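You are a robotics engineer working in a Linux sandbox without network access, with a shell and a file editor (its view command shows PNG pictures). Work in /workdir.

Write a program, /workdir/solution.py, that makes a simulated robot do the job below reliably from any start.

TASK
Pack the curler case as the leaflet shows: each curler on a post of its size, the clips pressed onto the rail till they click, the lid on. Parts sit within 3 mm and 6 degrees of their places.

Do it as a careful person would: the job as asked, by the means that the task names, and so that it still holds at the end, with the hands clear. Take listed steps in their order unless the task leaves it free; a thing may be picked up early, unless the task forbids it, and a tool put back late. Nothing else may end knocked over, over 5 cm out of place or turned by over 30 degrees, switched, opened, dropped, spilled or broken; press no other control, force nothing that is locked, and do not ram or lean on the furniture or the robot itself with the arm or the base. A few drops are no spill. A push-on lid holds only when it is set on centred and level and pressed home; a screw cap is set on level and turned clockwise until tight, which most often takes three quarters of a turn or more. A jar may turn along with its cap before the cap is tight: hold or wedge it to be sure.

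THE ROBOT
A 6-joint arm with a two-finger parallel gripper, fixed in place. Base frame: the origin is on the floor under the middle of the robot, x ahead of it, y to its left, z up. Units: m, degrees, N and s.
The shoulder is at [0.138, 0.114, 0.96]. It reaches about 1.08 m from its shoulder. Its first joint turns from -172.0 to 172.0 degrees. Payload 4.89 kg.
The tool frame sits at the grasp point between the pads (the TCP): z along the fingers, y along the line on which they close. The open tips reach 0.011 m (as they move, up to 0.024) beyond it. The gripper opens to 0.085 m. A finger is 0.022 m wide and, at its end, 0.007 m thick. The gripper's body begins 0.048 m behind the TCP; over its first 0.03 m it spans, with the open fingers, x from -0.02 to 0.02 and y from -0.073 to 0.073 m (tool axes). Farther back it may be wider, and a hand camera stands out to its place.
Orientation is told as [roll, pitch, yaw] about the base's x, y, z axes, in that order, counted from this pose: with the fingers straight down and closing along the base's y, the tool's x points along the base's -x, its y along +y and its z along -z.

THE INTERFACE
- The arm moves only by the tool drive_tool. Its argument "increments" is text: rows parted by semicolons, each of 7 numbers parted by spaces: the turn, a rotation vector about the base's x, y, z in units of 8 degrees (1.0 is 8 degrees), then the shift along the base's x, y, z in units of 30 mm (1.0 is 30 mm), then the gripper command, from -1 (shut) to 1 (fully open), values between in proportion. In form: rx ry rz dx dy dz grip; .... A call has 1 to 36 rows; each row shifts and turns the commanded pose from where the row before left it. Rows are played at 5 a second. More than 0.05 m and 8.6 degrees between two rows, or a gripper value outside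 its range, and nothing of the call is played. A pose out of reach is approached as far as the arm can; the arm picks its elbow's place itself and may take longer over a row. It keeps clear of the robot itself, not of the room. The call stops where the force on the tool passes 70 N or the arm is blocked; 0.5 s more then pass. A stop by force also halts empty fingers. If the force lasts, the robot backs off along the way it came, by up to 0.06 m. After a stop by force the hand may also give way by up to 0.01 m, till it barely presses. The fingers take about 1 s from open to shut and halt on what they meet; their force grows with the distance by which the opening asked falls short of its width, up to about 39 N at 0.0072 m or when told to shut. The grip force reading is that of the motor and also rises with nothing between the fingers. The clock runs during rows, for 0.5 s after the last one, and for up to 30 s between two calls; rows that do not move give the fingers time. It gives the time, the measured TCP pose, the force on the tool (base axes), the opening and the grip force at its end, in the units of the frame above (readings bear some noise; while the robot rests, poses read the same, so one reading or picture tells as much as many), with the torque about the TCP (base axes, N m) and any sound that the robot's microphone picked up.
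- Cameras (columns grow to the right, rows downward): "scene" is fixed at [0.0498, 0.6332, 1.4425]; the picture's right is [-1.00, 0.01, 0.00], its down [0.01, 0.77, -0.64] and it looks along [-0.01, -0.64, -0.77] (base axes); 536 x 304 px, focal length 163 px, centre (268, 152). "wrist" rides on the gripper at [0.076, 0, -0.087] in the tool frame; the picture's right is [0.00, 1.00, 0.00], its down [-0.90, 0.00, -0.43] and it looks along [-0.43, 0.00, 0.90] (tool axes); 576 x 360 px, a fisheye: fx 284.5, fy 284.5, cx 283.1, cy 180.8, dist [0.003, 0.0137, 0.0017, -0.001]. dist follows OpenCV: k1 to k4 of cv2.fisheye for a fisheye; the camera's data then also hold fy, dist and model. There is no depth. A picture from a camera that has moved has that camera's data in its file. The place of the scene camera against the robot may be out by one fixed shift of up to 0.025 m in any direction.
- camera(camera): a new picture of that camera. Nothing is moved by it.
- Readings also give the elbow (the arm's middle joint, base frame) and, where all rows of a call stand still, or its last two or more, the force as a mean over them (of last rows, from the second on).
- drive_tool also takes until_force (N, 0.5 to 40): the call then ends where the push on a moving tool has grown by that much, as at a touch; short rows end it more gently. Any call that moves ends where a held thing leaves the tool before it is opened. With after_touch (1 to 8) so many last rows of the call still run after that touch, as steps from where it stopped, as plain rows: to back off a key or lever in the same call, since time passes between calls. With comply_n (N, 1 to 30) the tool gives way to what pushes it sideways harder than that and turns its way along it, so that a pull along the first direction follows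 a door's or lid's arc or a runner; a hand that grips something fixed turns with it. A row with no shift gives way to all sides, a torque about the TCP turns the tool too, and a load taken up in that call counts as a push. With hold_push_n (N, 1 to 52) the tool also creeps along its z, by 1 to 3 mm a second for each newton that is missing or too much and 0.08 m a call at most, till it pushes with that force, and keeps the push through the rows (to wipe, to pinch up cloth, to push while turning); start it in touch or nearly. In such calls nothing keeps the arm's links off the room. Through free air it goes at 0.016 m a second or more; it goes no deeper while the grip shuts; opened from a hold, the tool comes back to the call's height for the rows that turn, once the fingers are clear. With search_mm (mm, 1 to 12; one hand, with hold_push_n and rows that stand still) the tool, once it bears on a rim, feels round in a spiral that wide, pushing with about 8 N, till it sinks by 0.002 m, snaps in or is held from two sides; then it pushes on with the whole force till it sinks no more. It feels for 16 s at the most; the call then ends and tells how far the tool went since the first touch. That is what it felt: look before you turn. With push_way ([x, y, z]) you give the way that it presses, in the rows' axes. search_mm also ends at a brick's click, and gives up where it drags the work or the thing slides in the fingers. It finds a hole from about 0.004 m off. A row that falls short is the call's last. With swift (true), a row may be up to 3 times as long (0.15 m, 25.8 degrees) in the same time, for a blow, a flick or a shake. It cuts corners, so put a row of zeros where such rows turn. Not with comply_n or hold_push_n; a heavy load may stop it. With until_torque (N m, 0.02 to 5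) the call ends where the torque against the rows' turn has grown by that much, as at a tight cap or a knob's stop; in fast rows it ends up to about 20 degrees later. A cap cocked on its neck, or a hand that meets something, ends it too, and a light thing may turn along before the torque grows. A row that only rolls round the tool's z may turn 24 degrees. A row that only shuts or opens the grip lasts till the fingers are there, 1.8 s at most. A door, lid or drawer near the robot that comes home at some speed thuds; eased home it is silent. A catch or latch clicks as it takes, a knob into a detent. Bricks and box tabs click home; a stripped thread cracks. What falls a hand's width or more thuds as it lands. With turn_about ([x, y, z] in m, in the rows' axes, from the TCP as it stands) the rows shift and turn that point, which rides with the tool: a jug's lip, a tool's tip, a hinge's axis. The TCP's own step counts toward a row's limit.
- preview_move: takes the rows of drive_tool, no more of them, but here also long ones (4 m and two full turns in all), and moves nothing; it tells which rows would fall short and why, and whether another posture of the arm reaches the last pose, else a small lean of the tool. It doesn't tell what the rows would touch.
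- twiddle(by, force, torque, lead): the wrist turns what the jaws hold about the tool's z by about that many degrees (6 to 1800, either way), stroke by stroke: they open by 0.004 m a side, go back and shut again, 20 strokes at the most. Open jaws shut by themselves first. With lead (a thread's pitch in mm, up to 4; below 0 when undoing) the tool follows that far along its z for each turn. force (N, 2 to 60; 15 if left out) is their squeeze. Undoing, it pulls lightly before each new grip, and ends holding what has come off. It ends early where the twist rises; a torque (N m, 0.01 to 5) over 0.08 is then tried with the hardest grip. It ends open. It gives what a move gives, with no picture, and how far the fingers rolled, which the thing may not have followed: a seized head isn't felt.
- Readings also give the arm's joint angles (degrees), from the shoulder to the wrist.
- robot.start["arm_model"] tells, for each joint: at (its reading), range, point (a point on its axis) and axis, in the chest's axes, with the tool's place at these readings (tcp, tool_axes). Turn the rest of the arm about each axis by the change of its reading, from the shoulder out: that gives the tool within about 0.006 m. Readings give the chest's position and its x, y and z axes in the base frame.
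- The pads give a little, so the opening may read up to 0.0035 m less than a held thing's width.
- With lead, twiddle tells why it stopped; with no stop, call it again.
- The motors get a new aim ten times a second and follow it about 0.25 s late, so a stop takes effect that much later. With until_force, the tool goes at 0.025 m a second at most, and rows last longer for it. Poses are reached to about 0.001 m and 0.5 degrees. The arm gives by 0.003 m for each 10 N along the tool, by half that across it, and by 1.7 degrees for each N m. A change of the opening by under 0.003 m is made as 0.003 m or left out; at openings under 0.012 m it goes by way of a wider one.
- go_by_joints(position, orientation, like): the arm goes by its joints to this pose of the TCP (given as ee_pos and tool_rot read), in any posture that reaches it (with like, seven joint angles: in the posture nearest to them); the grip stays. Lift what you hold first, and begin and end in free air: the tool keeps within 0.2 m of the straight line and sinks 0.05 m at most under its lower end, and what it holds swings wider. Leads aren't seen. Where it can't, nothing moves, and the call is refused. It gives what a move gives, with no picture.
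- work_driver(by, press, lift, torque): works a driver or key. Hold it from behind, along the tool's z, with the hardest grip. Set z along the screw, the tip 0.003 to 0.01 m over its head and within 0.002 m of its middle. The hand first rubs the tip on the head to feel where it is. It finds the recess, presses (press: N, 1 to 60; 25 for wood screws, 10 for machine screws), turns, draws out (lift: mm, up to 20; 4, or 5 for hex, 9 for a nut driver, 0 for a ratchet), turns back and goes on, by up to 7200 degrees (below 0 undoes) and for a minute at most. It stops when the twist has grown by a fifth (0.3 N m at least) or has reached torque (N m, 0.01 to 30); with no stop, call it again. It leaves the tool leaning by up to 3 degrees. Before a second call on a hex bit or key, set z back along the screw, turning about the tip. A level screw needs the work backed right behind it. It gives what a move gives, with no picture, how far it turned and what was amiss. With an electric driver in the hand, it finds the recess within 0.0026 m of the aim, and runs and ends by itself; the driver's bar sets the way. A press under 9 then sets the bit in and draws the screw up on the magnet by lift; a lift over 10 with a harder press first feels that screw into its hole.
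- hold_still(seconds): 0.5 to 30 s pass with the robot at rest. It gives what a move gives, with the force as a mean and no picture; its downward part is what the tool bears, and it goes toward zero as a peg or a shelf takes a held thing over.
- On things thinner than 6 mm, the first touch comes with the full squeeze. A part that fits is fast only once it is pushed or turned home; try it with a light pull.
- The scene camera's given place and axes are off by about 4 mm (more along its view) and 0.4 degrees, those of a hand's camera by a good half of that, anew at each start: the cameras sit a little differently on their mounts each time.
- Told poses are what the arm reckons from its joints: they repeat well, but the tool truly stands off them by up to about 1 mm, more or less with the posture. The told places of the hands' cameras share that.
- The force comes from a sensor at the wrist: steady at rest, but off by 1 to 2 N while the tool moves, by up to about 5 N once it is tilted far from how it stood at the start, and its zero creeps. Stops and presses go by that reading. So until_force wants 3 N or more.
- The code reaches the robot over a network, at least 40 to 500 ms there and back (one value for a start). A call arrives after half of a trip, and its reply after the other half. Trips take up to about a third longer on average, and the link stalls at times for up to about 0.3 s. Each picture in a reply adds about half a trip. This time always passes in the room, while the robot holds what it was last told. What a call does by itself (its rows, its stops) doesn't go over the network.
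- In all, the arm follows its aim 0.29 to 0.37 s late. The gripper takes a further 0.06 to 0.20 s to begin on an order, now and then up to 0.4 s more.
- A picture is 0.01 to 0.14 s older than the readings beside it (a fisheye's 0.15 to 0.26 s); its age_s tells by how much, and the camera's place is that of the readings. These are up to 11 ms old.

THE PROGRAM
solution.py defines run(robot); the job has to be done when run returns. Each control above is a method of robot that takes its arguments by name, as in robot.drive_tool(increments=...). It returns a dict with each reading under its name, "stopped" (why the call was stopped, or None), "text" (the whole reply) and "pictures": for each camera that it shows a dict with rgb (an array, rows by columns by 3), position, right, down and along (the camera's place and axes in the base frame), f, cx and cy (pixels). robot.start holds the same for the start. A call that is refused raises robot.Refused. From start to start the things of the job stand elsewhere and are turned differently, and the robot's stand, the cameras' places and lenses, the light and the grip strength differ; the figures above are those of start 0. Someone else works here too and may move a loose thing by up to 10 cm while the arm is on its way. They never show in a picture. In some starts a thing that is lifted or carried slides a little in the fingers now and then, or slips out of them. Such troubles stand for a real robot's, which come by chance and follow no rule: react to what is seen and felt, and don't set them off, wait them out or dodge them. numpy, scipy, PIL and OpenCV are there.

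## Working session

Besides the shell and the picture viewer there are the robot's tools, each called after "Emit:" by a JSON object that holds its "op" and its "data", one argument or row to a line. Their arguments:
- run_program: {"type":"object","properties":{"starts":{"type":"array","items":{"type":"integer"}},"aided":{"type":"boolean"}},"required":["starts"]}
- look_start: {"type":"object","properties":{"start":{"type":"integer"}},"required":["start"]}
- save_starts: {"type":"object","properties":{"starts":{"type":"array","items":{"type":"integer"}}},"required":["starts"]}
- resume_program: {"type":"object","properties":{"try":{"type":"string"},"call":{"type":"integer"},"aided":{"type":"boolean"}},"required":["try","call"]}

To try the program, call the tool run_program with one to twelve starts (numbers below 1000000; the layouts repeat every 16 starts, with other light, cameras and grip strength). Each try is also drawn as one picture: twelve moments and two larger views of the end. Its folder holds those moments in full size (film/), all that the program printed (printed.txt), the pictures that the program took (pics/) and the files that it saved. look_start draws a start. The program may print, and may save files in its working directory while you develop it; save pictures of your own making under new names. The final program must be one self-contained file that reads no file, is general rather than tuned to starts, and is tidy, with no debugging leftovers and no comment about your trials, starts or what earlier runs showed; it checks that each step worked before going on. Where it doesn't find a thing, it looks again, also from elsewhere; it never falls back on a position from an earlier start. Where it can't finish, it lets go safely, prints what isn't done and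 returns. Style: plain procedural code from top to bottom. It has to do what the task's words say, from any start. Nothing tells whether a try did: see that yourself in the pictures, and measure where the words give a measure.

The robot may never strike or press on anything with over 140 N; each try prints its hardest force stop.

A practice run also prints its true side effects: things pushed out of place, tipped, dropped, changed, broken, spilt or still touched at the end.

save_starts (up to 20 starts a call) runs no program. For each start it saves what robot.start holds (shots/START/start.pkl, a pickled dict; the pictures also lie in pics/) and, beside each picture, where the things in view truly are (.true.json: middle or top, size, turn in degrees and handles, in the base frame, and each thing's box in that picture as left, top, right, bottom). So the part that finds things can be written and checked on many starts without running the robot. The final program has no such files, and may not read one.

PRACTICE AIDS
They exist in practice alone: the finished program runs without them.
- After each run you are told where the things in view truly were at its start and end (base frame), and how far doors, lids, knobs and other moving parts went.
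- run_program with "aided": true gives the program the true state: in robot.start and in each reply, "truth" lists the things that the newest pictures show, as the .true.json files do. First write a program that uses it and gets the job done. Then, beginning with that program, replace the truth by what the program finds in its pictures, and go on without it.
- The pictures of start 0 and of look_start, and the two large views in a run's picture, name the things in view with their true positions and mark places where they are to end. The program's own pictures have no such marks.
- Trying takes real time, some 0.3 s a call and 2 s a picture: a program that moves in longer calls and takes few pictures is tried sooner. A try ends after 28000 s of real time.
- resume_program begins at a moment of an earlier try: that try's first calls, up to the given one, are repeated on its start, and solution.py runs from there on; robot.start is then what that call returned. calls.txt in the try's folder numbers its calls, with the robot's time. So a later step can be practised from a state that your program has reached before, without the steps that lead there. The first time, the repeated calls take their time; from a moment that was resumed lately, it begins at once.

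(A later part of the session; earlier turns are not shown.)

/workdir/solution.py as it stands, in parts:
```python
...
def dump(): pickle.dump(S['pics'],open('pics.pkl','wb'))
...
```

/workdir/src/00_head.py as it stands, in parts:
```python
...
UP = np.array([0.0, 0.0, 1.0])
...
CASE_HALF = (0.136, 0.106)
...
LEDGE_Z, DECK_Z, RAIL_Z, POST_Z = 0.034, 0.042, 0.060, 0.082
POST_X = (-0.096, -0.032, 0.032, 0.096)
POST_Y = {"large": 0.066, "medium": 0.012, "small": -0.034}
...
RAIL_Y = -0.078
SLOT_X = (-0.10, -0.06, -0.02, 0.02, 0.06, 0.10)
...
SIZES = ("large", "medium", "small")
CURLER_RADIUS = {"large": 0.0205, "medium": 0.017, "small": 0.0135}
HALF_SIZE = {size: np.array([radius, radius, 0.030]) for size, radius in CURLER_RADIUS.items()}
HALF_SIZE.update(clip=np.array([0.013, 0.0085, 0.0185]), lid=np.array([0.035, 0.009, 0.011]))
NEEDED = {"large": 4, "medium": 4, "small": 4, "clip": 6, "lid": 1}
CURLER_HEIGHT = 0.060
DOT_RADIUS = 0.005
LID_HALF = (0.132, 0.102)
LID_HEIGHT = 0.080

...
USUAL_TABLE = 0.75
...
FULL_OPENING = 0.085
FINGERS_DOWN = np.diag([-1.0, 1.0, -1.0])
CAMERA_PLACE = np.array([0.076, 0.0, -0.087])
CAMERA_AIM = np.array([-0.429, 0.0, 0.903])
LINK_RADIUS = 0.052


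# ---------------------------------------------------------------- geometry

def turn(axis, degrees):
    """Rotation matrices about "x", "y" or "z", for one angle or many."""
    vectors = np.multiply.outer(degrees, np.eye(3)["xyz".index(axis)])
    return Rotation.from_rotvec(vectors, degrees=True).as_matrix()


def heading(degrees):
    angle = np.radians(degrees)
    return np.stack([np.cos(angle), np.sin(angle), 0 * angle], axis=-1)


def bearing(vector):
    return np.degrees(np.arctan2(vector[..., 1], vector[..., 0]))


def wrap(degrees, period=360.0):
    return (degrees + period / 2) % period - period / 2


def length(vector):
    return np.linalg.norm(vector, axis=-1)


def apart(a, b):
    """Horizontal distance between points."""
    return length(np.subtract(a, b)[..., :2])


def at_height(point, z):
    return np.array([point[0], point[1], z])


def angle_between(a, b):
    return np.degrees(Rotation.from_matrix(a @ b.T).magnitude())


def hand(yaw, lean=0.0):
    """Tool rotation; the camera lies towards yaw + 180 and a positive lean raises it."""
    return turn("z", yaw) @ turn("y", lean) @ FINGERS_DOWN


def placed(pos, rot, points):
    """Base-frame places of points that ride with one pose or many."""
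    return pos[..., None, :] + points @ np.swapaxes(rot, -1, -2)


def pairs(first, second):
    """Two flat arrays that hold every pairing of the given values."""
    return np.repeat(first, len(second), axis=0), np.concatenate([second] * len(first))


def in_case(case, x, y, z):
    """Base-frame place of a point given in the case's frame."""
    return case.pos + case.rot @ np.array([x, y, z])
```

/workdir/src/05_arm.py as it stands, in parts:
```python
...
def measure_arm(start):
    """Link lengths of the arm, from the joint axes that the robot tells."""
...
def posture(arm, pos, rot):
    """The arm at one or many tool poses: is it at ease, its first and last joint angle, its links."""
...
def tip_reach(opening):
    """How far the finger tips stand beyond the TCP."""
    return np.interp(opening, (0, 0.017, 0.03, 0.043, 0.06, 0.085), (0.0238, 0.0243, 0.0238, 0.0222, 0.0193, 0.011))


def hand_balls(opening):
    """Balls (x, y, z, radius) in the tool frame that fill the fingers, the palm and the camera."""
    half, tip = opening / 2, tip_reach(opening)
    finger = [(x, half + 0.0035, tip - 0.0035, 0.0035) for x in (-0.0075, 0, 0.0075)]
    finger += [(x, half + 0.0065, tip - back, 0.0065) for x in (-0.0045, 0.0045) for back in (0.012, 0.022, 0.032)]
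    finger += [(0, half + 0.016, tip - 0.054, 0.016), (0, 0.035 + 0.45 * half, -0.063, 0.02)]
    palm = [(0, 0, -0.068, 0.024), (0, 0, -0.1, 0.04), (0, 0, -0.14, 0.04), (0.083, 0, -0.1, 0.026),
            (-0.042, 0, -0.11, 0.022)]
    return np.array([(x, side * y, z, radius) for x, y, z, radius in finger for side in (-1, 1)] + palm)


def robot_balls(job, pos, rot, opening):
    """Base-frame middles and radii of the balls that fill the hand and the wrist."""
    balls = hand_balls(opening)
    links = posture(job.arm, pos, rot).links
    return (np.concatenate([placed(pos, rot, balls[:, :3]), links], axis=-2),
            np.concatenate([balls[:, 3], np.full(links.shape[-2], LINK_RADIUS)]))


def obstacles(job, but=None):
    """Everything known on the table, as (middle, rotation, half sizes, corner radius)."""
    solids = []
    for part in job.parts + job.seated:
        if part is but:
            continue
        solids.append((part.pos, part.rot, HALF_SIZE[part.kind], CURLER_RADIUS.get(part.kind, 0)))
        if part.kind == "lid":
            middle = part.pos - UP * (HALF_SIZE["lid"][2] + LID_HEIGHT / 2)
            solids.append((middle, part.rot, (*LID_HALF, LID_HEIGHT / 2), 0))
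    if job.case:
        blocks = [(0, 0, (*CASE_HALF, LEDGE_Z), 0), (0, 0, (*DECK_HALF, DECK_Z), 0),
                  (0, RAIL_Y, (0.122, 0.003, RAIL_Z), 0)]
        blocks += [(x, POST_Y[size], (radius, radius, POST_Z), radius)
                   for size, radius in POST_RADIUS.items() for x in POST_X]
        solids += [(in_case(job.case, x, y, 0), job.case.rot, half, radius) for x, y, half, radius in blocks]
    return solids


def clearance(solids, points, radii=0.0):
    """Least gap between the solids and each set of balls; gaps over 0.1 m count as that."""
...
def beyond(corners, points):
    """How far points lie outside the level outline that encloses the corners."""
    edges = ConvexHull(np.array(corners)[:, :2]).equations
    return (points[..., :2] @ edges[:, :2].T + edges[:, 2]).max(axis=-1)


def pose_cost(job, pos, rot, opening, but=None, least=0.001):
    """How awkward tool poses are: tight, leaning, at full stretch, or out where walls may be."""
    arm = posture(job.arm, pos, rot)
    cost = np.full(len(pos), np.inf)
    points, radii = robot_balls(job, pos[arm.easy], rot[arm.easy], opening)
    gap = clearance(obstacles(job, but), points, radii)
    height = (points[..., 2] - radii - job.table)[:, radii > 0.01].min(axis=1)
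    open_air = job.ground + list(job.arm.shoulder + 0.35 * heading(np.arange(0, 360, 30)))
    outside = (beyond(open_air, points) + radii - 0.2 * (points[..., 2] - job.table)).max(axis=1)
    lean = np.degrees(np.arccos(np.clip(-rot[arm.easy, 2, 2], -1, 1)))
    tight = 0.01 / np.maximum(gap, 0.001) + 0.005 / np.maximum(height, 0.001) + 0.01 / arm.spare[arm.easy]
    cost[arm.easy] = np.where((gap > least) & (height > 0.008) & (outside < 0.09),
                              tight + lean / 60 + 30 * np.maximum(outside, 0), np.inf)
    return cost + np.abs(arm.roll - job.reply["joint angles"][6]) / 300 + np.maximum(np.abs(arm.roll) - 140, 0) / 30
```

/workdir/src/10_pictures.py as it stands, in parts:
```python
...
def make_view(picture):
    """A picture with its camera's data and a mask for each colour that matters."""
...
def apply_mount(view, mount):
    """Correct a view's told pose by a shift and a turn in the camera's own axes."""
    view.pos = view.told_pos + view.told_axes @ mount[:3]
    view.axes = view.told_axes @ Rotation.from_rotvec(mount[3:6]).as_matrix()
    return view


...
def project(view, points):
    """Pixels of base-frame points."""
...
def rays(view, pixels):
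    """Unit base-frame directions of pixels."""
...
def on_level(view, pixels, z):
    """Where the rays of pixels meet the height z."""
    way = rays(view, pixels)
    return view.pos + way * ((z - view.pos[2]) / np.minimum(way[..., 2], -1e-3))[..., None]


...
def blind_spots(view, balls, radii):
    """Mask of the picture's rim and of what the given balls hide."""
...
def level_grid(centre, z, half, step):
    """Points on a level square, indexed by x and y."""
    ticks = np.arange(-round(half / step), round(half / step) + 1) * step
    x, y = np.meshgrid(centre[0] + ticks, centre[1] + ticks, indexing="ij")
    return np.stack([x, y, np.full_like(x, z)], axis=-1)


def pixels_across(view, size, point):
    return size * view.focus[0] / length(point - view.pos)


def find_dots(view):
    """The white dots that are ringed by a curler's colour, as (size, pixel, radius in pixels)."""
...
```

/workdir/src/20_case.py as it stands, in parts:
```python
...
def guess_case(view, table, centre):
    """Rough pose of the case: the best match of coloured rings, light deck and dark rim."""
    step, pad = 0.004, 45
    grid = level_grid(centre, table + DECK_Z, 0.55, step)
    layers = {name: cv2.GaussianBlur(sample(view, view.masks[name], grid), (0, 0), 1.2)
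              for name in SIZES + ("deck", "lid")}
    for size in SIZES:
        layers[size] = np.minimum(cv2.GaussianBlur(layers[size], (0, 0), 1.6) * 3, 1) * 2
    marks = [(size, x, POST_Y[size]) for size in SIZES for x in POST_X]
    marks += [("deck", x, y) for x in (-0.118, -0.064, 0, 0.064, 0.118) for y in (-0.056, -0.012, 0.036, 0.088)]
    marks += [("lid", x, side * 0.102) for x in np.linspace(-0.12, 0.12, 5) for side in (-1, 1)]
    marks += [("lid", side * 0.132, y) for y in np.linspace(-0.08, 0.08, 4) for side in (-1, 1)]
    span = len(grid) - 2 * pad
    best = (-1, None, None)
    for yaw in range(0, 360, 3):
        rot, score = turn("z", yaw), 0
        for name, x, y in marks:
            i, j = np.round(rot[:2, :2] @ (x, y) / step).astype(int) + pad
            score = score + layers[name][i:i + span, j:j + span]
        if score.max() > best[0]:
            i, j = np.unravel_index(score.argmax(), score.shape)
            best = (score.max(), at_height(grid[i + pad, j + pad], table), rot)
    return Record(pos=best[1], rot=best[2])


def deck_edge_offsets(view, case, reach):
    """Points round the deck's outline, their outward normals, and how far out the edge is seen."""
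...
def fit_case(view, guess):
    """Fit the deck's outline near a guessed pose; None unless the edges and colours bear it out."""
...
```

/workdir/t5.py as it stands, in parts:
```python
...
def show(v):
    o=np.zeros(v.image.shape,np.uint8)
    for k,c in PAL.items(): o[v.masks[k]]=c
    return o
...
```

View /workdir/v/a.png

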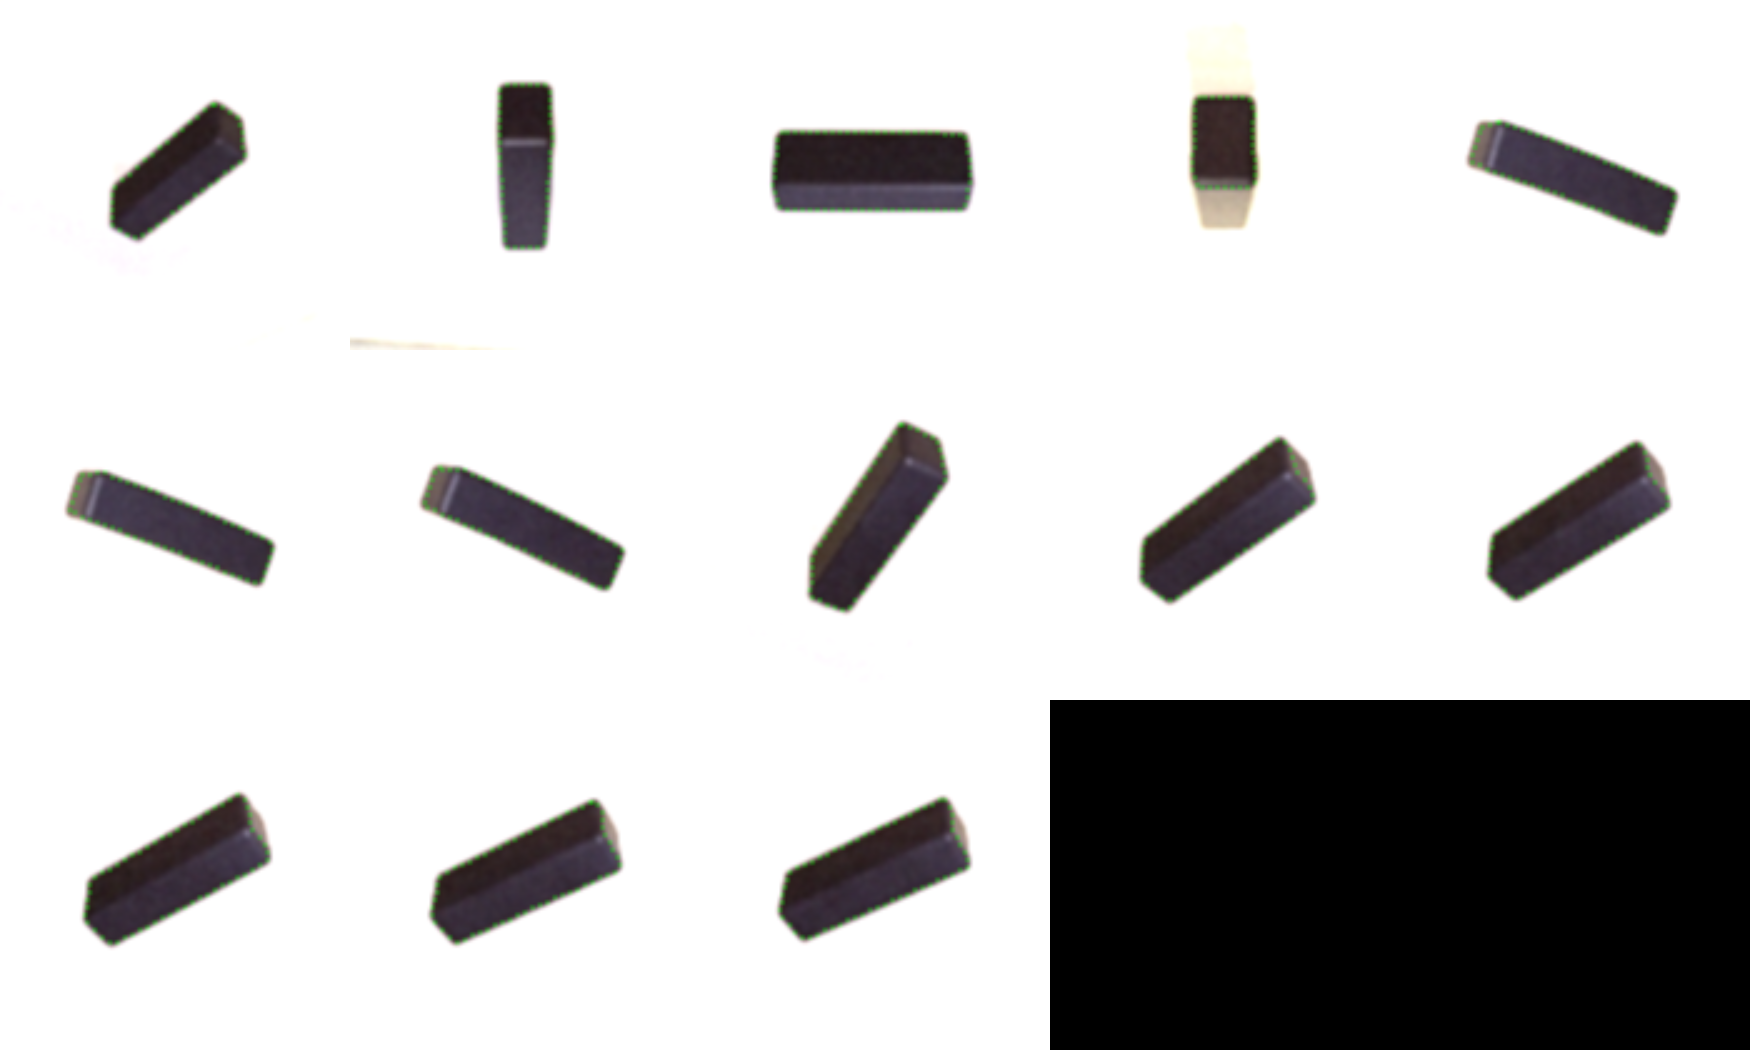

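```bash
cd /workdir && python3 - <<'E'
def sub(f,*pairs):
    s=open(f).read()
    for a,b in zip(pairs[::2],pairs[1::2]):
        assert a in s,(f,a); s=s.replace(a,b)
    open(f,'w').write(s)
sub('src/00_head.py','lid=np.array([0.035, 0.009, 0.011])','lid=np.array([0.035, 0.009, 0.013])','LID_HEIGHT = 0.080','LID_HEIGHT = 0.076',
'LINK_RADIUS = 0.052\n','LINK_RADIUS = 0.052\nSAFE_HEIGHT = 0.115\nALL_YAWS = np.arange(0, 360, 15)\n')
sub('src/05_arm.py','''        if part is but:
            continue
        solids.append((part.pos, part.rot, HALF_SIZE[part.kind], CURLER_RADIUS.get(part.kind, 0)))
''','''        if part is not but:
            solids.append((part.pos, part.rot, HALF_SIZE[part.kind], CURLER_RADIUS.get(part.kind, 0)))
''','(0.083, 0, -0.1, 0.026)','(0.083, 0, -0.1, 0.028)',
'def pose_cost(job, pos, rot, opening, but=None, least=0.001):','def pose_cost(job, pos, rot, opening, but=None, least=0.001, lowest=0.008):',
'(height > 0.008)','(height > lowest)',
'''    points, radii = robot_balls(job, pos[arm.easy]''','''    if not arm.easy.any():
        return cost
    points, radii = robot_balls(job, pos[arm.easy]''')
E
cat > ed.py <<'E'
def sub(f,*pairs):
    f='/workdir/src/'+f; s=open(f).read()
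    for a,b in zip(pairs[::2],pairs[1::2]):
        assert s.count(a)==1,(f,s.count(a),a); s=s.replace(a,b)
    open(f,'w').write(s)
E
cat > src/30_parts.py <<'E'


# ---------------------------------------------------------------- finding the loose parts

def slab(half_x, *edges):
    """Corners of a solid that spans +-half_x over the given (y, z) corners."""
    return np.array([(x, y, z) for x in (-half_x, half_x) for y, z in edges])


def shape(kind):
    """A part as a list of convex pieces, each given by its corners."""
    x, y, z = HALF_SIZE[kind]
    if kind in SIZES:
        return [np.concatenate([x * heading(ALL_YAWS) + UP * end for end in (-z, z)])]
    if kind == "lid":
        bevelled = HALF_SIZE[kind] - 0.0016 * (1 - np.eye(3))
        return [np.concatenate([slab(a, (-b, -c), (b, -c), (b, c), (-b, c)) for a, b, c in bevelled])]
    wings = [slab(0.011, (0, 0.005), (side * 0.006, 0.005), (side * 0.0076, z), (side * 0.005, z)) for side in (-1, 1)]
    return [slab(x, (-y, -z), (y, -z), (y, 0.006), (-y, 0.006))] + wings


def rests(kind):
    """The ways a part can rest on a level top, as (rotation, height of its middle)."""
    x, y, z = HALF_SIZE[kind]
    if kind == "lid":
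        return [(np.eye(3), LID_HEIGHT + z)]
    if kind in SIZES:
        return [(np.eye(3), z), (turn("x", 90), y)]
    return [(np.eye(3), z), (turn("x", 90), y), (turn("y", 90), x), (turn("x", 180), z)]


def outlines(view, pieces, pos, rot):
    """The outline of each convex piece in the picture."""
    corners = [project(view, placed(pos, rot, piece)) for piece in pieces]
    return [points[cv2.convexHull(points.astype(np.float32), returnPoints=False)[:, 0]] for points in corners]


def silhouette(view, part):
    canvas = np.zeros(view.image.shape[:2], np.uint8)
    for outline in outlines(view, shape(part.kind), part.pos, part.rot):
        cv2.fillConvexPoly(canvas, np.round(outline * 16).astype(np.int32), 1, shift=4)
    return canvas > 0


def off_outline(view, pieces, pos, rot, pixels):
    """How many pixels the given ones lie outside (+) or inside (-) the outline of a part."""
    distances = []
    for outline in outlines(view, pieces, pos, rot):
        edges = np.roll(outline, -1, axis=0) - outline
        normals = edges[:, ::-1] * (1, -1) / (length(edges)[:, None] + 1e-9)
        distances.append((pixels @ normals.T - (outline * normals).sum(axis=1)).max(axis=1))
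    return np.min(distances, axis=0)


def filled(view, blob):
    """A blob together with its holes and the dark hollows in its outline."""
    hull = cv2.convexHull(np.argwhere(blob)[:, ::-1].astype(np.int32))
    within = cv2.fillConvexPoly(np.zeros(blob.shape, np.uint8), hull, 1) > 0
    return ndimage.binary_fill_holes(blob | within & (view.image.max(axis=2) < 0.25) & ~view.blind)


def border(view, blob):
    """The pixels on a blob's border that neither the hand nor the picture's rim cuts, and their share."""
    contours, _ = cv2.findContours(blob.astype(np.uint8), cv2.RETR_EXTERNAL, cv2.CHAIN_APPROX_NONE)
    pixels = np.concatenate(contours)[:, 0]
    free = cv2.dilate(view.blind.astype(np.uint8), None)[pixels[:, 1], pixels[:, 0]] == 0
    return pixels[free].astype(float), free.mean()


def fit_blob(view, blob, kind, level):
    """The part, resting on this level, that explains a blob best; None if none does."""
    blob = filled(view, blob)
    pieces, (pixels, share) = shape(kind), border(view, blob)
    centre = np.array(ndimage.center_of_mass(blob))[::-1]
    if len(pixels) < 30 or share < 0.75:
        return None

    def misses(v, rest, height):
        off = off_outline(view, pieces, at_height(v, level + height), turn("z", v[2]) @ rest, pixels)
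        return np.append(off + v[3], 2 * (v[3] - 0.3))

    fits = []
    for rest, height in rests(kind):
        starts = [np.array([*on_level(view, centre, level + height)[:2], yaw, 0.3]) for yaw in range(0, 180, 20)]
        first = min(starts, key=lambda v: np.abs(misses(v, rest, height)).sum())
        for flip in (0, 180) if kind == "clip" and abs(rest[2, 2]) < 0.5 else (0,):
            fit = least_squares(misses, first + (0, 0, flip, 0), args=(rest, height), loss="cauchy", f_scale=0.7,
                                x_scale=(0.001, 0.001, 3, 1), max_nfev=15, xtol=1e-4)
            doubt = 1.4 if rest[2, 2] < -0.5 else 1
            fits.append(Record(kind=kind, pos=at_height(fit.x, level + height), rot=turn("z", fit.x[2]) @ rest,
                               miss=doubt * fit.cost / len(pixels)))
    part = min(fits, key=lambda fit: fit.miss)
    drawn = silhouette(view, part) & ~view.blind
    part.match = (drawn & blob).sum() / (drawn | blob).sum()
    return part if part.match > 0.8 else None


def blobs(view, mask, kind, level):
    """The patches of a mask that have about the size of a part on this level."""
    labels, _ = ndimage.label(mask & ~view.blind)
    sizes = np.bincount(labels.ravel())
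    for label in np.flatnonzero(sizes[1:] > 60) + 1:
        blob = labels == label
        centre = np.array(ndimage.center_of_mass(blob))[::-1]
        place = on_level(view, centre, level + rests(kind)[0][1])
        usual = pixels_across(view, 2 * np.prod(HALF_SIZE[kind]) ** (1 / 3), place) ** 2
        if rays(view, centre)[2] < -0.4 and 0.4 < sizes[label] / usual < 2.6:
            yield blob


def over_case(job, point, margin=0.0):
    return bool(job.case) and bool(np.all(np.abs((point - job.case.pos) @ job.case.rot)[:2] < np.add(CASE_HALF, margin)))


def find_parts(job, view):
    """The loose parts that a picture shows on the table."""
    found = []
    for size, pixel, radius in find_dots(view):
        top = on_level(view, pixel, job.table + CURLER_HEIGHT)
        curler = Record(kind=size, pos=top - UP * CURLER_HEIGHT / 2, rot=np.eye(3))
        drawn = silhouette(view, curler) & ~view.blind
        curler.match = (drawn & view.masks[size]).sum() / max(drawn.sum(), 1)
        packed = over_case(job, on_level(view, pixel, job.table + DECK_Z + CURLER_HEIGHT), -0.015)
        if 0.7 < radius / pixels_across(view, DOT_RADIUS, top) < 1.3 and curler.match > 0.6 and not packed:
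            found.append(curler)
    for kind in NEEDED:
        explained = np.zeros(view.blind.shape, np.uint8)
        for part in found + job.seated:
            if part.kind == kind:
                explained |= silhouette(view, part)
        mask = view.masks[kind] & (cv2.dilate(explained, None, iterations=2) == 0)
        fits = [fit_blob(view, blob, kind, job.table) for blob in blobs(view, mask, kind, job.table)]
        found += [part for part in fits if part]
    return [part for part in found if apart(part.pos, job.arm.shoulder) < 1.25 and not over_case(job, part.pos)]


def vanished(view, part):
    """Whether a picture plainly shows that a part is no longer at its place."""
    sight = part.pos - view.pos
    drawn = silhouette(view, part)
    if -sight[2] < 0.7 * length(sight) or drawn.sum() < 60 or view.blind[drawn].mean() > 0.2:
        return False
    return np.any([view.masks[kind][drawn] for kind in NEEDED], axis=0).mean() < 0.35


def forget(job, part):
    job.parts = [other for other in job.parts if other is not part]


def note_parts(job, view):
    """Bring the list of loose parts up to date. A part is sure once seen closely or from two places."""
    job.parts = [part for part in job.parts if not vanished(view, part)]
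    for new in find_parts(job, view):
        distance = length(new.pos - view.pos)
        near = [old for old in job.parts if old.kind == new.kind and apart(old.pos, new.pos) < 0.02]
        if near:
            part = near[0]
            part.sure |= apart(part.pos, new.pos) < 0.008 and length(part.view.pos - view.pos) > 0.05
        else:
            part = Record(kind=new.kind, sure=False, distance=np.inf, failures=0)
            job.parts.append(part)
        if distance < max(part.distance, 0.33):
            part.pos, part.rot, part.distance, part.view = new.pos, new.rot, distance, view
        part.sure |= distance < 0.33 and new.match > 0.85
        if part.sure and part.kind == "lid":
            job.parts = [other for other in job.parts if other.kind != "lid"] + [part]
            job.ground += list(placed(part.pos, part.rot, slab(0.115, (-0.085, 0), (0.085, 0))))
        elif part.sure:
            job.ground.append(part.pos)
E
cat > src/40_move.py <<'E'


# ---------------------------------------------------------------- moving

def tool_pose(job):
    rot = Rotation.from_euler("xyz", job.reply["tool_rot"], degrees=True).as_matrix() @ FINGERS_DOWN
    return np.array(job.reply["ee_pos"]), rot


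def play(job, rows, **limits):
    """One call of the drive, with the present opening in every row; notes what is heard."""
    grip = 2 * job.opening / FULL_OPENING - 1
    text = "; ".join(" ".join(f"{value:.4f}" for value in (*row, grip)) for row in rows)
    job.reply = job.robot.drive_tool(increments=text, **limits)
    job.heard += [line for line in job.reply["text"].splitlines() if line.startswith("heard")]
    dbg_call(job, len(rows), limits)  #DBG
    return not job.reply["stopped"]


def settle(job):
    """Let the arm come to rest and count further moves from where it then stands."""
    play(job, np.zeros((2, 6)))
    job.aim = tool_pose(job)


def drive(job, poses, step=0.045, **limits):
    """Go through the poses in straight lines; False if something stopped the arm on the way."""
    rows = []
    for pos, rot in poses:
        spin, shift = Rotation.from_matrix(rot @ job.aim[1].T).as_rotvec(degrees=True), pos - job.aim[0]
        count = int(np.ceil(max(length(spin) / 8.4, length(shift) / step, 0.01)))
        rows += [np.append(spin / 8, shift / 0.03) / count] * count
        job.aim = pos, rot
    went = all(play(job, rows[first:first + 36], **limits) for first in range(0, len(rows), 36))
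    if not went:
        job.aim = tool_pose(job)
    return went


def set_fingers(job, opening):
    job.opening = min(opening, FULL_OPENING)
    play(job, np.zeros((2, 6)))


def feel_down(job, pos, force=4):
    """Go slowly to a place below; True if the tool met something before."""
    return not drive(job, [(pos, job.aim[1])], step=0.005, until_force=force)


def lean_and_yaw(rot):
    """A tool rotation as a yaw of the upright hand, followed by a lean (a rotation vector)."""
    axis = np.cross(-UP, rot[:, 2])
    lean = axis / (length(axis) + 1e-12) * np.degrees(np.arctan2(length(axis), -rot[2, 2]))
    upright = Rotation.from_rotvec(-lean, degrees=True).as_matrix() @ rot
    return lean, bearing(-upright[:, 0])


def glide(job, start, end):
    """Poses from start to end that stay within reach and turn the wrist the way it is free to go."""
    (lean, yaw), (end_lean, end_yaw) = lean_and_yaw(start[1]), lean_and_yaw(end[1])
    first, last = posture(job.arm, *start), posture(job.arm, *end)
    free_way = (last.swing - first.swing) - (last.roll - first.roll)
    twist = free_way + wrap(end_yaw - yaw - free_way)
    count = max(length(end[0] - start[0]) / 0.042, np.hypot(twist, length(end_lean - lean)) / 7.8)
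    t = np.linspace(0, 1, int(count) + 2)
    pos = start[0] + np.outer(t, end[0] - start[0])
    rot = Rotation.from_rotvec(lean + np.outer(t, end_lean - lean), degrees=True).as_matrix() @ hand(yaw + t * twist)
    for _ in range(3):
        lacking = np.maximum(0.003 - posture(job.arm, pos, rot).spare, 0)
        pos = pos - lacking[:, None] * heading(bearing(pos - job.arm.shoulder))
    return pos, rot


def moving_balls(job, pos, rot, opening):
    """The balls of the hand and the wrist, with points that fill what the hand holds."""
    points, radii = robot_balls(job, pos, rot, opening)
    if job.held:
        low, high = -HALF_SIZE[job.held.kind], HALF_SIZE[job.held.kind]
        if job.held.kind == "lid":
            low, high = -np.array([*LID_HALF, LID_HEIGHT + high[2]]), np.array([*LID_HALF, low[2]])
        ticks = [np.linspace(a, b, int((b - a) / 0.025) + 2) for a, b in zip(low, high)]
        load = placed(job.held.pos, job.held.rot, np.stack(np.meshgrid(*ticks), axis=-1).reshape(-1, 3))
        points, radii = np.concatenate([points, placed(pos, rot, load)], axis=-2), np.append(radii, 0 * load[:, 0])
    return points, radii


def travel(job, pos, rot, opening=None):
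    """Rise, cross as low as is safe, and come down to a pose; False if it was not reached."""
    opening = job.opening if opening is None else min(opening, FULL_OPENING)
    (start, start_rot), solids = job.aim, obstacles(job)
    floor = job.table + (SAFE_HEIGHT if not job.held and apart(start, pos) > 0.04 else 0.006)
    for level in min(start[2], pos[2]) + np.arange(0, 0.3, 0.006):
        ends = [at_height(place, max(level, place[2])) for place in (start, pos)]
        path = glide(job, (ends[0], start_rot), (ends[1], rot))
        points, radii = moving_balls(job, *path, opening)
        lowest = (points[..., 2] - radii).min(axis=1)
        if lowest.min() > floor and clearance(solids, points, radii).min() > 0.014:
            break
    if ends[0][2] > start[2] and not drive(job, [(path[0][0], start_rot)] * 2, step=0.03):
        return False
    job.opening = opening
    poses = list(zip(*path))[1:]
    brake = min(max(ends[1][2] + job.table + SAFE_HEIGHT - lowest[-1], pos[2]), ends[1][2])
    if brake < ends[1][2]:
        poses += [poses[-1]] * 2 + [(at_height(pos, brake), rot)]
    went = drive(job, poses) and (brake < pos[2] + 0.001 or not feel_down(job, pos, 6))
    settle(job)
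    dbg_arrive(job, pos, rot, went)  #DBG
    return went and length(job.aim[0] - pos) < 0.005 and angle_between(job.aim[1], rot) < 3


# ---------------------------------------------------------------- looking

def look(job):
    """A picture from the hand's camera, with its true pose and its blind spots."""
    picture = job.robot.camera(camera="wrist")["pictures"]["wrist"]
    dbg_picture(job, picture)  #DBG
    view = apply_mount(make_view(picture), job.mount)
    balls = hand_balls(job.reply["finger_gap"])
    view.blind = blind_spots(view, placed(*tool_pose(job), balls[:, :3]), balls[:, 3])
    return view


def look_from(job, cameras, rots):
    """Take a picture from the least awkward of these camera places; None if none can be reached."""
    pos = cameras - rots @ CAMERA_PLACE
    opening = job.opening if job.held else FULL_OPENING
    cost = pose_cost(job, pos, rots, opening, least=0.02, lowest=SAFE_HEIGHT)
    best = cost.argmin()
    return look(job) if cost[best] < np.inf and travel(job, pos[best], rots[best], opening) else None


def look_at(job, point, distance, yaws=ALL_YAWS, leans=(-30, -15, 0, 15)):
    rots = hand(*pairs(yaws, leans))
    return look_from(job, point - distance * rots @ CAMERA_AIM, rots)
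E
cat > src/50_survey.py <<'E'


# ---------------------------------------------------------------- survey

def table_from_dots(first, second):
    """The table's height at which two pictures agree best on the curlers' dots, and how many agree."""
    heights = USUAL_TABLE + np.arange(-0.15, 0.15, 0.002)
    twins = [(a, b) for size, a, _ in find_dots(first) for other, b, _ in find_dots(second) if size == other]
    if not twins:
        return USUAL_TABLE, 0
    pixels = np.array(twins)
    gaps = [apart(on_level(first, pixels[:, 0], z), on_level(second, pixels[:, 1], z)) for z in heights + CURLER_HEIGHT]
    agree = np.exp(-(np.array(gaps) / 0.012) ** 2).sum(axis=1)
    return heights[agree.argmax()], agree.max()


def calibrate(job, views):
    """Fit the camera's true mount and the table's height to the dots that several pictures show."""
    sights = [(index, size, pixel) for index, view in enumerate(views) for size, pixel, _ in find_dots(view)]
    index, sizes, pixels = map(np.array, zip(*sights))
    for tolerance in (0.018, 0.006):
        places = np.array([on_level(views[i], pixel, job.table + CURLER_HEIGHT) for i, pixel in zip(index, pixels)])
        same = (apart(places[:, None], places) < tolerance) & (sizes[:, None] == sizes)
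        used = np.flatnonzero(same.sum(axis=1) >= 3)
        leaders, dot = np.unique(same[used].argmax(axis=1), return_inverse=True)
        if len(leaders) < 4:
            raise RuntimeError("too few curlers were seen to calibrate the camera")

        def misses(v):
            points = np.column_stack([v[7:].reshape(-1, 2), np.full(len(leaders), v[6] + CURLER_HEIGHT)])[dot]
            errors = [project(apply_mount(view, v[:6]), points[index[used] == i]) - pixels[used[index[used] == i]]
                      for i, view in enumerate(views)]
            return np.append(np.concatenate(errors), v[:6] * 30)

        fit = least_squares(misses, np.concatenate([job.mount, [job.table], places[leaders, :2].ravel()]),
                            loss="cauchy", f_scale=0.5, x_scale=0.001)
        job.mount, job.table = fit.x[:6], fit.x[6]
        for view in views:
            apply_mount(view, job.mount)
    dbg("calibrated", len(used), len(leaders), job.mount * 1000, job.table, np.median(np.abs(fit.fun)))  #DBG
    return np.column_stack([fit.x[7:].reshape(-1, 2), np.full(len(leaders), job.table)])


def likely_places(job):
    """Where to look for the curlers: where the scene camera shows their colours, then all round."""
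    scene = make_view(job.robot.start["pictures"]["scene"])
    pixels = np.argwhere(scene.masks["large"] | scene.masks["medium"])[:, ::-1]
    places = on_level(scene, pixels, USUAL_TABLE + CURLER_HEIGHT)
    places = places[np.abs(apart(places, job.arm.shoulder) - 0.62) < 0.33]
    ahead = bearing(job.aim[0] - job.arm.shoulder)
    bearings = [wrap(ahead + change) for change in (0, 40, -40, 80, -80)]
    around = [at_height(job.arm.shoulder + 0.55 * heading(way), USUAL_TABLE + CURLER_HEIGHT)
              for way in bearings if abs(way) < 120]
    return ([np.median(places, axis=0)] if len(places) > 30 else []) + around


def find_curlers(job):
    """Find the curlers from high up, then calibrate on them from several sides; gives the pictures."""
    for aim in likely_places(job):
        job.ground = list(aim + 0.15 * heading(ALL_YAWS))
        ahead = bearing(aim - job.arm.shoulder)
        views = [look_at(job, aim, 0.4, [ahead + change], (0, -10, -20)) for change in (40, -40)]
        if all(views):
            job.table, agreeing = table_from_dots(*views)
            dbg("aim", aim, job.table, agreeing)  #DBG
            if agreeing > 3:
                break
        job.table = USUAL_TABLE
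    else:
        raise RuntimeError("no curlers were found")
    tops = [on_level(views[1], pixel, job.table + CURLER_HEIGHT) for _, pixel, _ in find_dots(views[1])]
    middle = np.median(tops, axis=0)
    aim = middle - 0.04 * heading(ahead)
    for change, lean, distance in ((-90, 0, 0.22), (-30, 30, 0.26), (0, -20, 0.24), (60, 10, 0.3), (100, 0, 0.22)):
        views.append(look_at(job, aim, distance, ahead + change + np.array([-15, 0, 15]), (lean, lean - 10)))
    views = [view for view in views if view]
    job.ground = list(calibrate(job, views))
    return views


def view_case(job, guess, attempt=0):
    """A picture from over the case; later attempts are made from other places."""
    across = bearing(guess.rot[:, 1])
    yaws, leans = pairs(across + np.array([0, 180]) + (0, 20, -20)[attempt % 3], (10, 0, -8))
    cameras = guess.pos + UP * (DECK_Z + 0.27 + 0.02 * attempt) - heading(yaws) * (0.06 - 0.002 * leans)[:, None]
    return look_from(job, cameras, hand(yaws, leans))


def locate_case(job, guess):
    """Measure the case from straight above, wherever it now stands; gives the picture or None."""
    for attempt in range(4):
        view = view_case(job, guess, attempt)
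        if not view:
            view = look_at(job, guess.pos, 0.45)
        case = view and (fit_case(view, guess) or fit_case(view, guess_case(view, job.table, guess.pos)))
        dbg("case", case and (case.pos * 1000, bearing(case.rot[:, 0])))  #DBG
        if case and apart(case.pos, guess.pos) < 0.03 and angle_between(case.rot, guess.rot) < 30:
            job.case = case
            job.ground += list(placed(case.pos, case.rot, slab(CASE_HALF[0], (-CASE_HALF[1], 0), (CASE_HALF[1], 0))))
            for part in job.seated:
                part.pos, part.rot = in_case(case, *part.place), case.rot
            return view
        if case:
            guess = case
            job.ground += list(placed(case.pos, case.rot, slab(0.12, (-0.09, 0), (0.09, 0))))
    return None


def sure_parts(job, kind):
    return [part for part in job.parts if part.kind == kind and part.sure]


def all_known(job, kinds):
    return all(sum(part.kind == kind for part in job.seated) + len(sure_parts(job, kind)) >= NEEDED[kind]
               for kind in kinds)


def search(job, kinds):
    """Look round the case from more and more places until all parts of these kinds are accounted for."""
    tour = [(-0.3, 0), (0.3, 0), (-0.45, -0.1), (0.45, -0.1), (0, -0.15), (0, 0.15), (-0.3, 0.2), (0.3, 0.2),
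            (-0.6, 0), (0.6, 0)]
    for x, y in tour:
        if all_known(job, kinds):
            break
        doubtful = [part for part in job.parts if part.kind in kinds and not part.sure and not part.failures]
        for part in doubtful[:1]:
            part.failures += 1
        view = look_at(job, doubtful[0].pos if doubtful else in_case(job.case, x, y, 0), 0.42)
        if view:
            note_parts(job, view)
        dbg_parts(job)  #DBG


def survey(job):
    """Calibrate, then find the case and everything that goes into it."""
    views = find_curlers(job)
    middle = np.mean(job.ground, axis=0)
    ahead = bearing(middle - job.arm.shoulder)
    for attempt in range(5):
        if attempt:
            aside = (0.3 if attempt % 2 else -0.3) * heading(ahead + 90) - 0.1 * (attempt // 3) * heading(ahead)
            views = [look_at(job, middle + aside, 0.45) or views[0]] + views
        guess = max((guess_case(view, job.table, middle) for view in views[:3]), key=lambda case: case.score)
        dbg("guess", guess.pos, bearing(guess.rot[:, 0]), guess.score)  #DBG
        if guess.score < 14:
            continue
        job.ground += list(placed(guess.pos, guess.rot, slab(0.12, (-0.09, 0), (0.09, 0))))
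        view = locate_case(job, guess)
        if view:
            break
    else:
        raise RuntimeError("the case was not found")
    for view in views + [view]:
        note_parts(job, view)
    dbg_parts(job)  #DBG
    search(job, NEEDED)
E
cat > src/60_handle.py <<'E'


# ---------------------------------------------------------------- taking and putting down

def upright(part):
    return part.rot[2, 2] > 0.9


def grasps(part, purpose):
    """Groups of grasps that share a width; the purpose is "pack", "tip" or "move"."""
    half = HALF_SIZE[part.kind]
    foot = placed(part.pos, part.rot, np.concatenate(shape(part.kind)))[:, 2].min()
    standing = abs(part.rot[2, 2]) > 0.9
    if part.kind in SIZES:
        ways = [(ALL_YAWS if standing else bearing(part.rot[:, 2]) + np.array([0, 180]), 2 * half[0])]
    else:
        ways = [(bearing(part.rot[:, axis]) + np.array([-90, 90]), 2 * half[axis]) for axis in (1, 0)
                if abs(part.rot[2, axis]) < 0.5]
    leans = np.array([-55, -45, -35, 35, 45, 55]) if purpose == "tip" else np.arange(-60, 61, 10)
    if purpose == "pack" and part.kind != "lid":
        ways, leans = ways[:1], np.array([0] if part.kind == "clip" else [0, -15, -30])
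    groups = []
    for yaws, width in ways:
        yaw, lean = pairs(yaws, leans)
        if purpose == "tip" and not standing:
            from_top = lean * (heading(yaw) @ part.rot[:, 2]) > 0
            yaw, lean = yaw[from_top], lean[from_top]
        rot = hand(yaw, lean)
        tips = part.pos + 0.008 * rot[..., 2]
        tips[:, 2] = np.maximum(foot + 0.0025 + 0.011 * np.abs(np.sin(np.radians(lean))), part.pos[2] - 0.012)
        if standing and part.kind != "lid":
            tips[:, 2] = part.pos[2] + (0.001 if purpose == "pack" else -0.004)
        groups.append(Record(pos=tips - tip_reach(width) * rot[..., 2], rot=rot, lean=lean, width=width,
                             opening=min(width + 0.016, FULL_OPENING)))
    return groups


def best_grasp(job, part, purpose, keep=None):
    """The least awkward grasp, or the one nearest to the rotation to keep; None if there is none."""
    best = None
    for group in grasps(part, purpose):
        cost = pose_cost(job, group.pos, group.rot, group.opening, but=part) + (group.width > 0.06)
        if keep is not None:
            cost = cost + angle_between(group.rot, keep)
        index = cost.argmin()
        if cost[index] < (best.cost if best else np.inf):
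            best = Record(pos=group.pos[index], rot=group.rot[index], lean=group.lean[index], cost=cost[index],
                          width=group.width, opening=group.opening)
    return best


def holding(job):
    return abs(job.reply["finger_gap"] - job.held.width + 0.001) < 0.004


def let_go(job, room=0.008):
    set_fingers(job, job.reply["finger_gap"] + room)
    job.held = None


def take(job, part, purpose):
    """Look at a part again from just above it and grasp it; False if it changed or is not held."""
    grasp = best_grasp(job, part, purpose)
    state = part.rot[2].copy()
    lift = 0.045 if part.kind == "lid" else 0.06
    if not grasp or not travel(job, grasp.pos + lift * UP, grasp.rot, max(grasp.opening, 0.06)):
        return False
    view = look(job)
    note_parts(job, view)
    dbg("take", part.kind, purpose, "lean", grasp.lean, "cost %.2f" % grasp.cost, part.view is view, part.pos * 1000, part.rot[:, 2])  #DBG
    if part.view is not view:
        forget(job, part)
        return False
    grasp = best_grasp(job, part, purpose, keep=grasp.rot)
    if not grasp or angle_between(grasp.rot, job.aim[1]) > 16 or length(np.abs(part.rot[2]) - np.abs(state)) > 0.5:
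        return False
    job.opening = grasp.opening
    drive(job, [(at_height(grasp.pos, job.aim[0][2]), grasp.rot)] * 3)
    if feel_down(job, grasp.pos) and job.aim[0][2] > grasp.pos[2] + 0.004:
        dbg("touched on the way down", job.aim[0] - grasp.pos)  #DBG
        return False
    set_fingers(job, 0)
    pos, rot = tool_pose(job)
    job.held = Record(kind=part.kind, pos=(part.pos - pos) @ rot * (1, 0, 1), rot=grasp.rot.T @ part.rot,
                      width=grasp.width, lean=grasp.lean)
    dbg("grasped", job.reply["finger_gap"], job.reply["finger_force"], (pos - grasp.pos) * 1000)  #DBG
    if not holding(job):
        let_go(job, 0.016)
        return False
    forget(job, part)
    return True


def free_spots(job, margin):
    """Places on the table, among those where things have stood, with this much room round them."""
    spots = level_grid(job.case.pos, job.table + 0.01, 0.7, 0.035).reshape(-1, 3)
    spots = spots[(beyond(job.ground, spots) < 0) & (apart(spots, job.arm.shoulder) < 0.88)]
    return spots[clearance(obstacles(job), spots[:, None]) > margin] * (1, 1, 0)


def set_down(job, lean):
    """Put the held part on the table with the tool at this lean, where its next grasp is easy."""
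    held, rot = job.held, hand(0, lean)
    model = Record(kind=held.kind, rot=rot @ held.rot)
    model.pos = UP * (job.table - (np.concatenate(shape(held.kind)) @ model.rot[2]).min())
    spots, yaws = pairs(free_spots(job, 0.05), ALL_YAWS[::2])
    spins = turn("z", yaws)
    pos = spots + spins @ (model.pos - rot @ held.pos)
    cost = pose_cost(job, pos, spins @ rot, held.width + 0.012, least=0.006)
    cost += 4 * apart(spots, job.aim[0]) + 4 * np.maximum(beyond(job.ground, spots) + 0.04, 0)
    chosen = np.argsort(cost)[:400]
    group = grasps(model, "pack" if upright(model) else "tip")[0]
    step = max(len(group.pos) // 5, 1)
    cost = cost[chosen] + np.min([pose_cost(job, spots[chosen] + spins[chosen] @ place, spins[chosen] @ way,
                                            group.opening, least=0.006)
                                  for place, way in zip(group.pos[::step], group.rot[::step])], axis=0)
    if cost.min() == np.inf:
        raise RuntimeError("there is no room to put a part down")
    best = chosen[cost.argmin()]
    dbg("set down", spots[best], yaws[best], lean, "cost %.2f" % cost.min())  #DBG
    if travel(job, pos[best] + 0.008 * UP, spins[best] @ rot) and holding(job):
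        look(job)  #DBG
        feel_down(job, pos[best] - 0.002 * UP, 3)
        dbg("down at", (job.aim[0] - pos[best]) * 1000, job.reply["ft_force"])  #DBG
    let_go(job, 0.012)
    job.parts.append(Record(kind=held.kind, pos=spots[best] + model.pos, rot=spins[best] @ model.rot, sure=True,
                            distance=np.inf, failures=0, view=job.last_view))


def next_step(job, part):
    """What to do with a part next, and how awkward that is."""
    for purpose, extra in (("pack", 0), ("move", 6)) if upright(part) else (("tip", 3), ("move", 6)):
        grasp = best_grasp(job, part, purpose)
        if grasp and (grasp.cost < 5 or purpose != "tip"):
            return purpose, grasp.cost + extra + 3 * part.failures
    return None, np.inf


def fetch(job, kind):
    """One step towards holding a part of this kind upright; True once the hand holds it so."""
    if not sure_parts(job, kind):
        search(job, [kind])
    steps = [(*next_step(job, part), part) for part in sure_parts(job, kind)]
    purpose, _, part = min(steps, key=lambda step: step[1], default=(None, None, None))
    if not purpose:
        raise RuntimeError(f"no {NAMES[kind]} was found within reach")
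    if not take(job, part, purpose):
        part.failures += 1
        view = look_at(job, part.pos, 0.3)
        if view:
            note_parts(job, view)
        return False
    if purpose != "pack":
        set_down(job, job.held.lean - (90 * np.sign(job.held.lean) if purpose == "tip" else 0))
    return purpose == "pack"
E
cat > src/70_pack.py <<'E'


# ---------------------------------------------------------------- packing

def check_case(job):
    """Measure the case anew and note the loose parts round it."""
    view = locate_case(job, job.case)
    if not view:
        raise RuntimeError("the case is no longer in sight")
    note_parts(job, view)
    return view


def case_unmoved(job, view):
    """Whether a picture shows the deck's edges where they were last measured."""
    _, _, offsets = deck_edge_offsets(view, job.case, 0.004)
    dbg("edges", len(offsets), np.sum(np.abs(offsets) < 0.0015), np.median(offsets) * 1000 if len(offsets) else 0)  #DBG
    return np.sum(np.abs(offsets) < 0.0015) > max(10, 0.6 * len(offsets))


def packing_pose(job, place):
    """The least awkward tool pose that brings the held part to a place in the case, or None."""
    held = job.held
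    yaws = ALL_YAWS if held.kind in SIZES else np.array([0, 180])
    rots = job.case.rot @ turn("z", yaws + bearing(held.rot[1]) - 90) @ held.rot.T
    pos = in_case(job.case, *place) - rots @ held.pos
    cost = pose_cost(job, pos, rots, held.width + 0.005, least=-0.003)
    return (pos[cost.argmin()], rots[cost.argmin()]) if cost.min() < np.inf else None


def bring_over(job, place, height):
    """Carry the held part to this height over its place; gives the tool's pose for the place, or None."""
    for _ in range(3):
        pose = packing_pose(job, place)
        if not pose or not travel(job, pose[0] + height * UP, pose[1]) or not holding(job):
            return None
        if case_unmoved(job, look(job)):
            drive(job, [(pose[0] + height * UP, pose[1])] * 2)
            return pose
        check_case(job)
    return None


def note_seated(job, kind, place):
    job.seated.append(Record(kind=kind, place=place, pos=in_case(job.case, *place), rot=job.case.rot))


def give_up_part(job):
    """Put down what the hand holds, or note that it is gone."""
    if holding(job):
        set_down(job, job.held.lean)
    else:
        dbg("LOST", job.held.kind, job.reply["finger_gap"], job.aim[0])  #DBG
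        job.held = None
        check_case(job)


def seat_curler(job, place):
    """Lower the held curler over its post until it stands on the deck."""
    kind = job.held.kind
    pose = bring_over(job, place, SAFE_HEIGHT - DECK_Z)
    if pose:
        feel_down(job, pose[0] - 0.003 * UP, 5)
        dbg("curler down", (job.aim[0] - pose[0]) * 1000, job.reply["ft_force"], job.reply["finger_gap"])  #DBG
    if not pose or not holding(job) or job.aim[0][2] > pose[0][2] + 0.015:
        give_up_part(job)
        return
    let_go(job, 0.007)
    note_seated(job, kind, place)


def press_home(job, most):
    """Press down in small steps until a click is heard or the force has grown by so much."""
    rest = job.reply["ft_force"][2]
    for _ in range(12):
        if job.heard or job.reply["ft_force"][2] - rest > most:
            break
        drive(job, [(job.aim[0] - 0.004 * UP, job.aim[1])] * 2)
        dbg("press", job.reply["ee_pos"], job.reply["ft_force"], job.reply["finger_gap"], job.heard)  #DBG
    return bool(job.heard)


def ease_off(job):
    """Take the load off what was pressed."""
    drive(job, [(at_height(job.aim[0], job.reply["ee_pos"][2]), job.aim[1])])


def seat_clip(job, place):
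    """Set the held clip on the rail and press it till it clicks."""
    pose = bring_over(job, place, RAIL_Z - DECK_Z + 0.012)
    if pose:
        job.heard = []
        feel_down(job, pose[0] - 0.003 * UP, 5)
        dbg("clip down", (job.aim[0] - pose[0]) * 1000, job.reply["ft_force"], job.reply["finger_gap"])  #DBG
    if not pose or not holding(job) or job.aim[0][2] > pose[0][2] + 0.007:
        give_up_part(job)
        return
    clicked = press_home(job, 45)
    ease_off(job)
    let_go(job, 0.007)
    dbg("clicked", clicked)  #DBG
    note_seated(job, "clip", place)


def seat_lid(job, place):
    """Carry the lid round by the robot's side, lower it over the case and press it home."""
    pos, rot = job.aim
    inward = job.case.rot[:, 1] * np.sign((job.arm.shoulder - job.case.pos) @ job.case.rot[:, 1])
    way = inward + 0.5 * heading(bearing(job.arm.shoulder - pos))
    before = max((job.case.pos - pos) @ inward + 0.04, 0.02) / (way @ inward)
    pose = packing_pose(job, place)
    height = SAFE_HEIGHT + 0.005 - LEDGE_Z
    if pose:
        travel(job, pos + before * way + 0.01 * UP, rot)
        look(job)  #DBG
        travel(job, pose[0] + 0.05 * inward + height * UP, pose[1])
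    pose = pose and bring_over(job, place, height)
    if not pose:
        raise RuntimeError("the lid could not be brought over the case")
    job.heard = []
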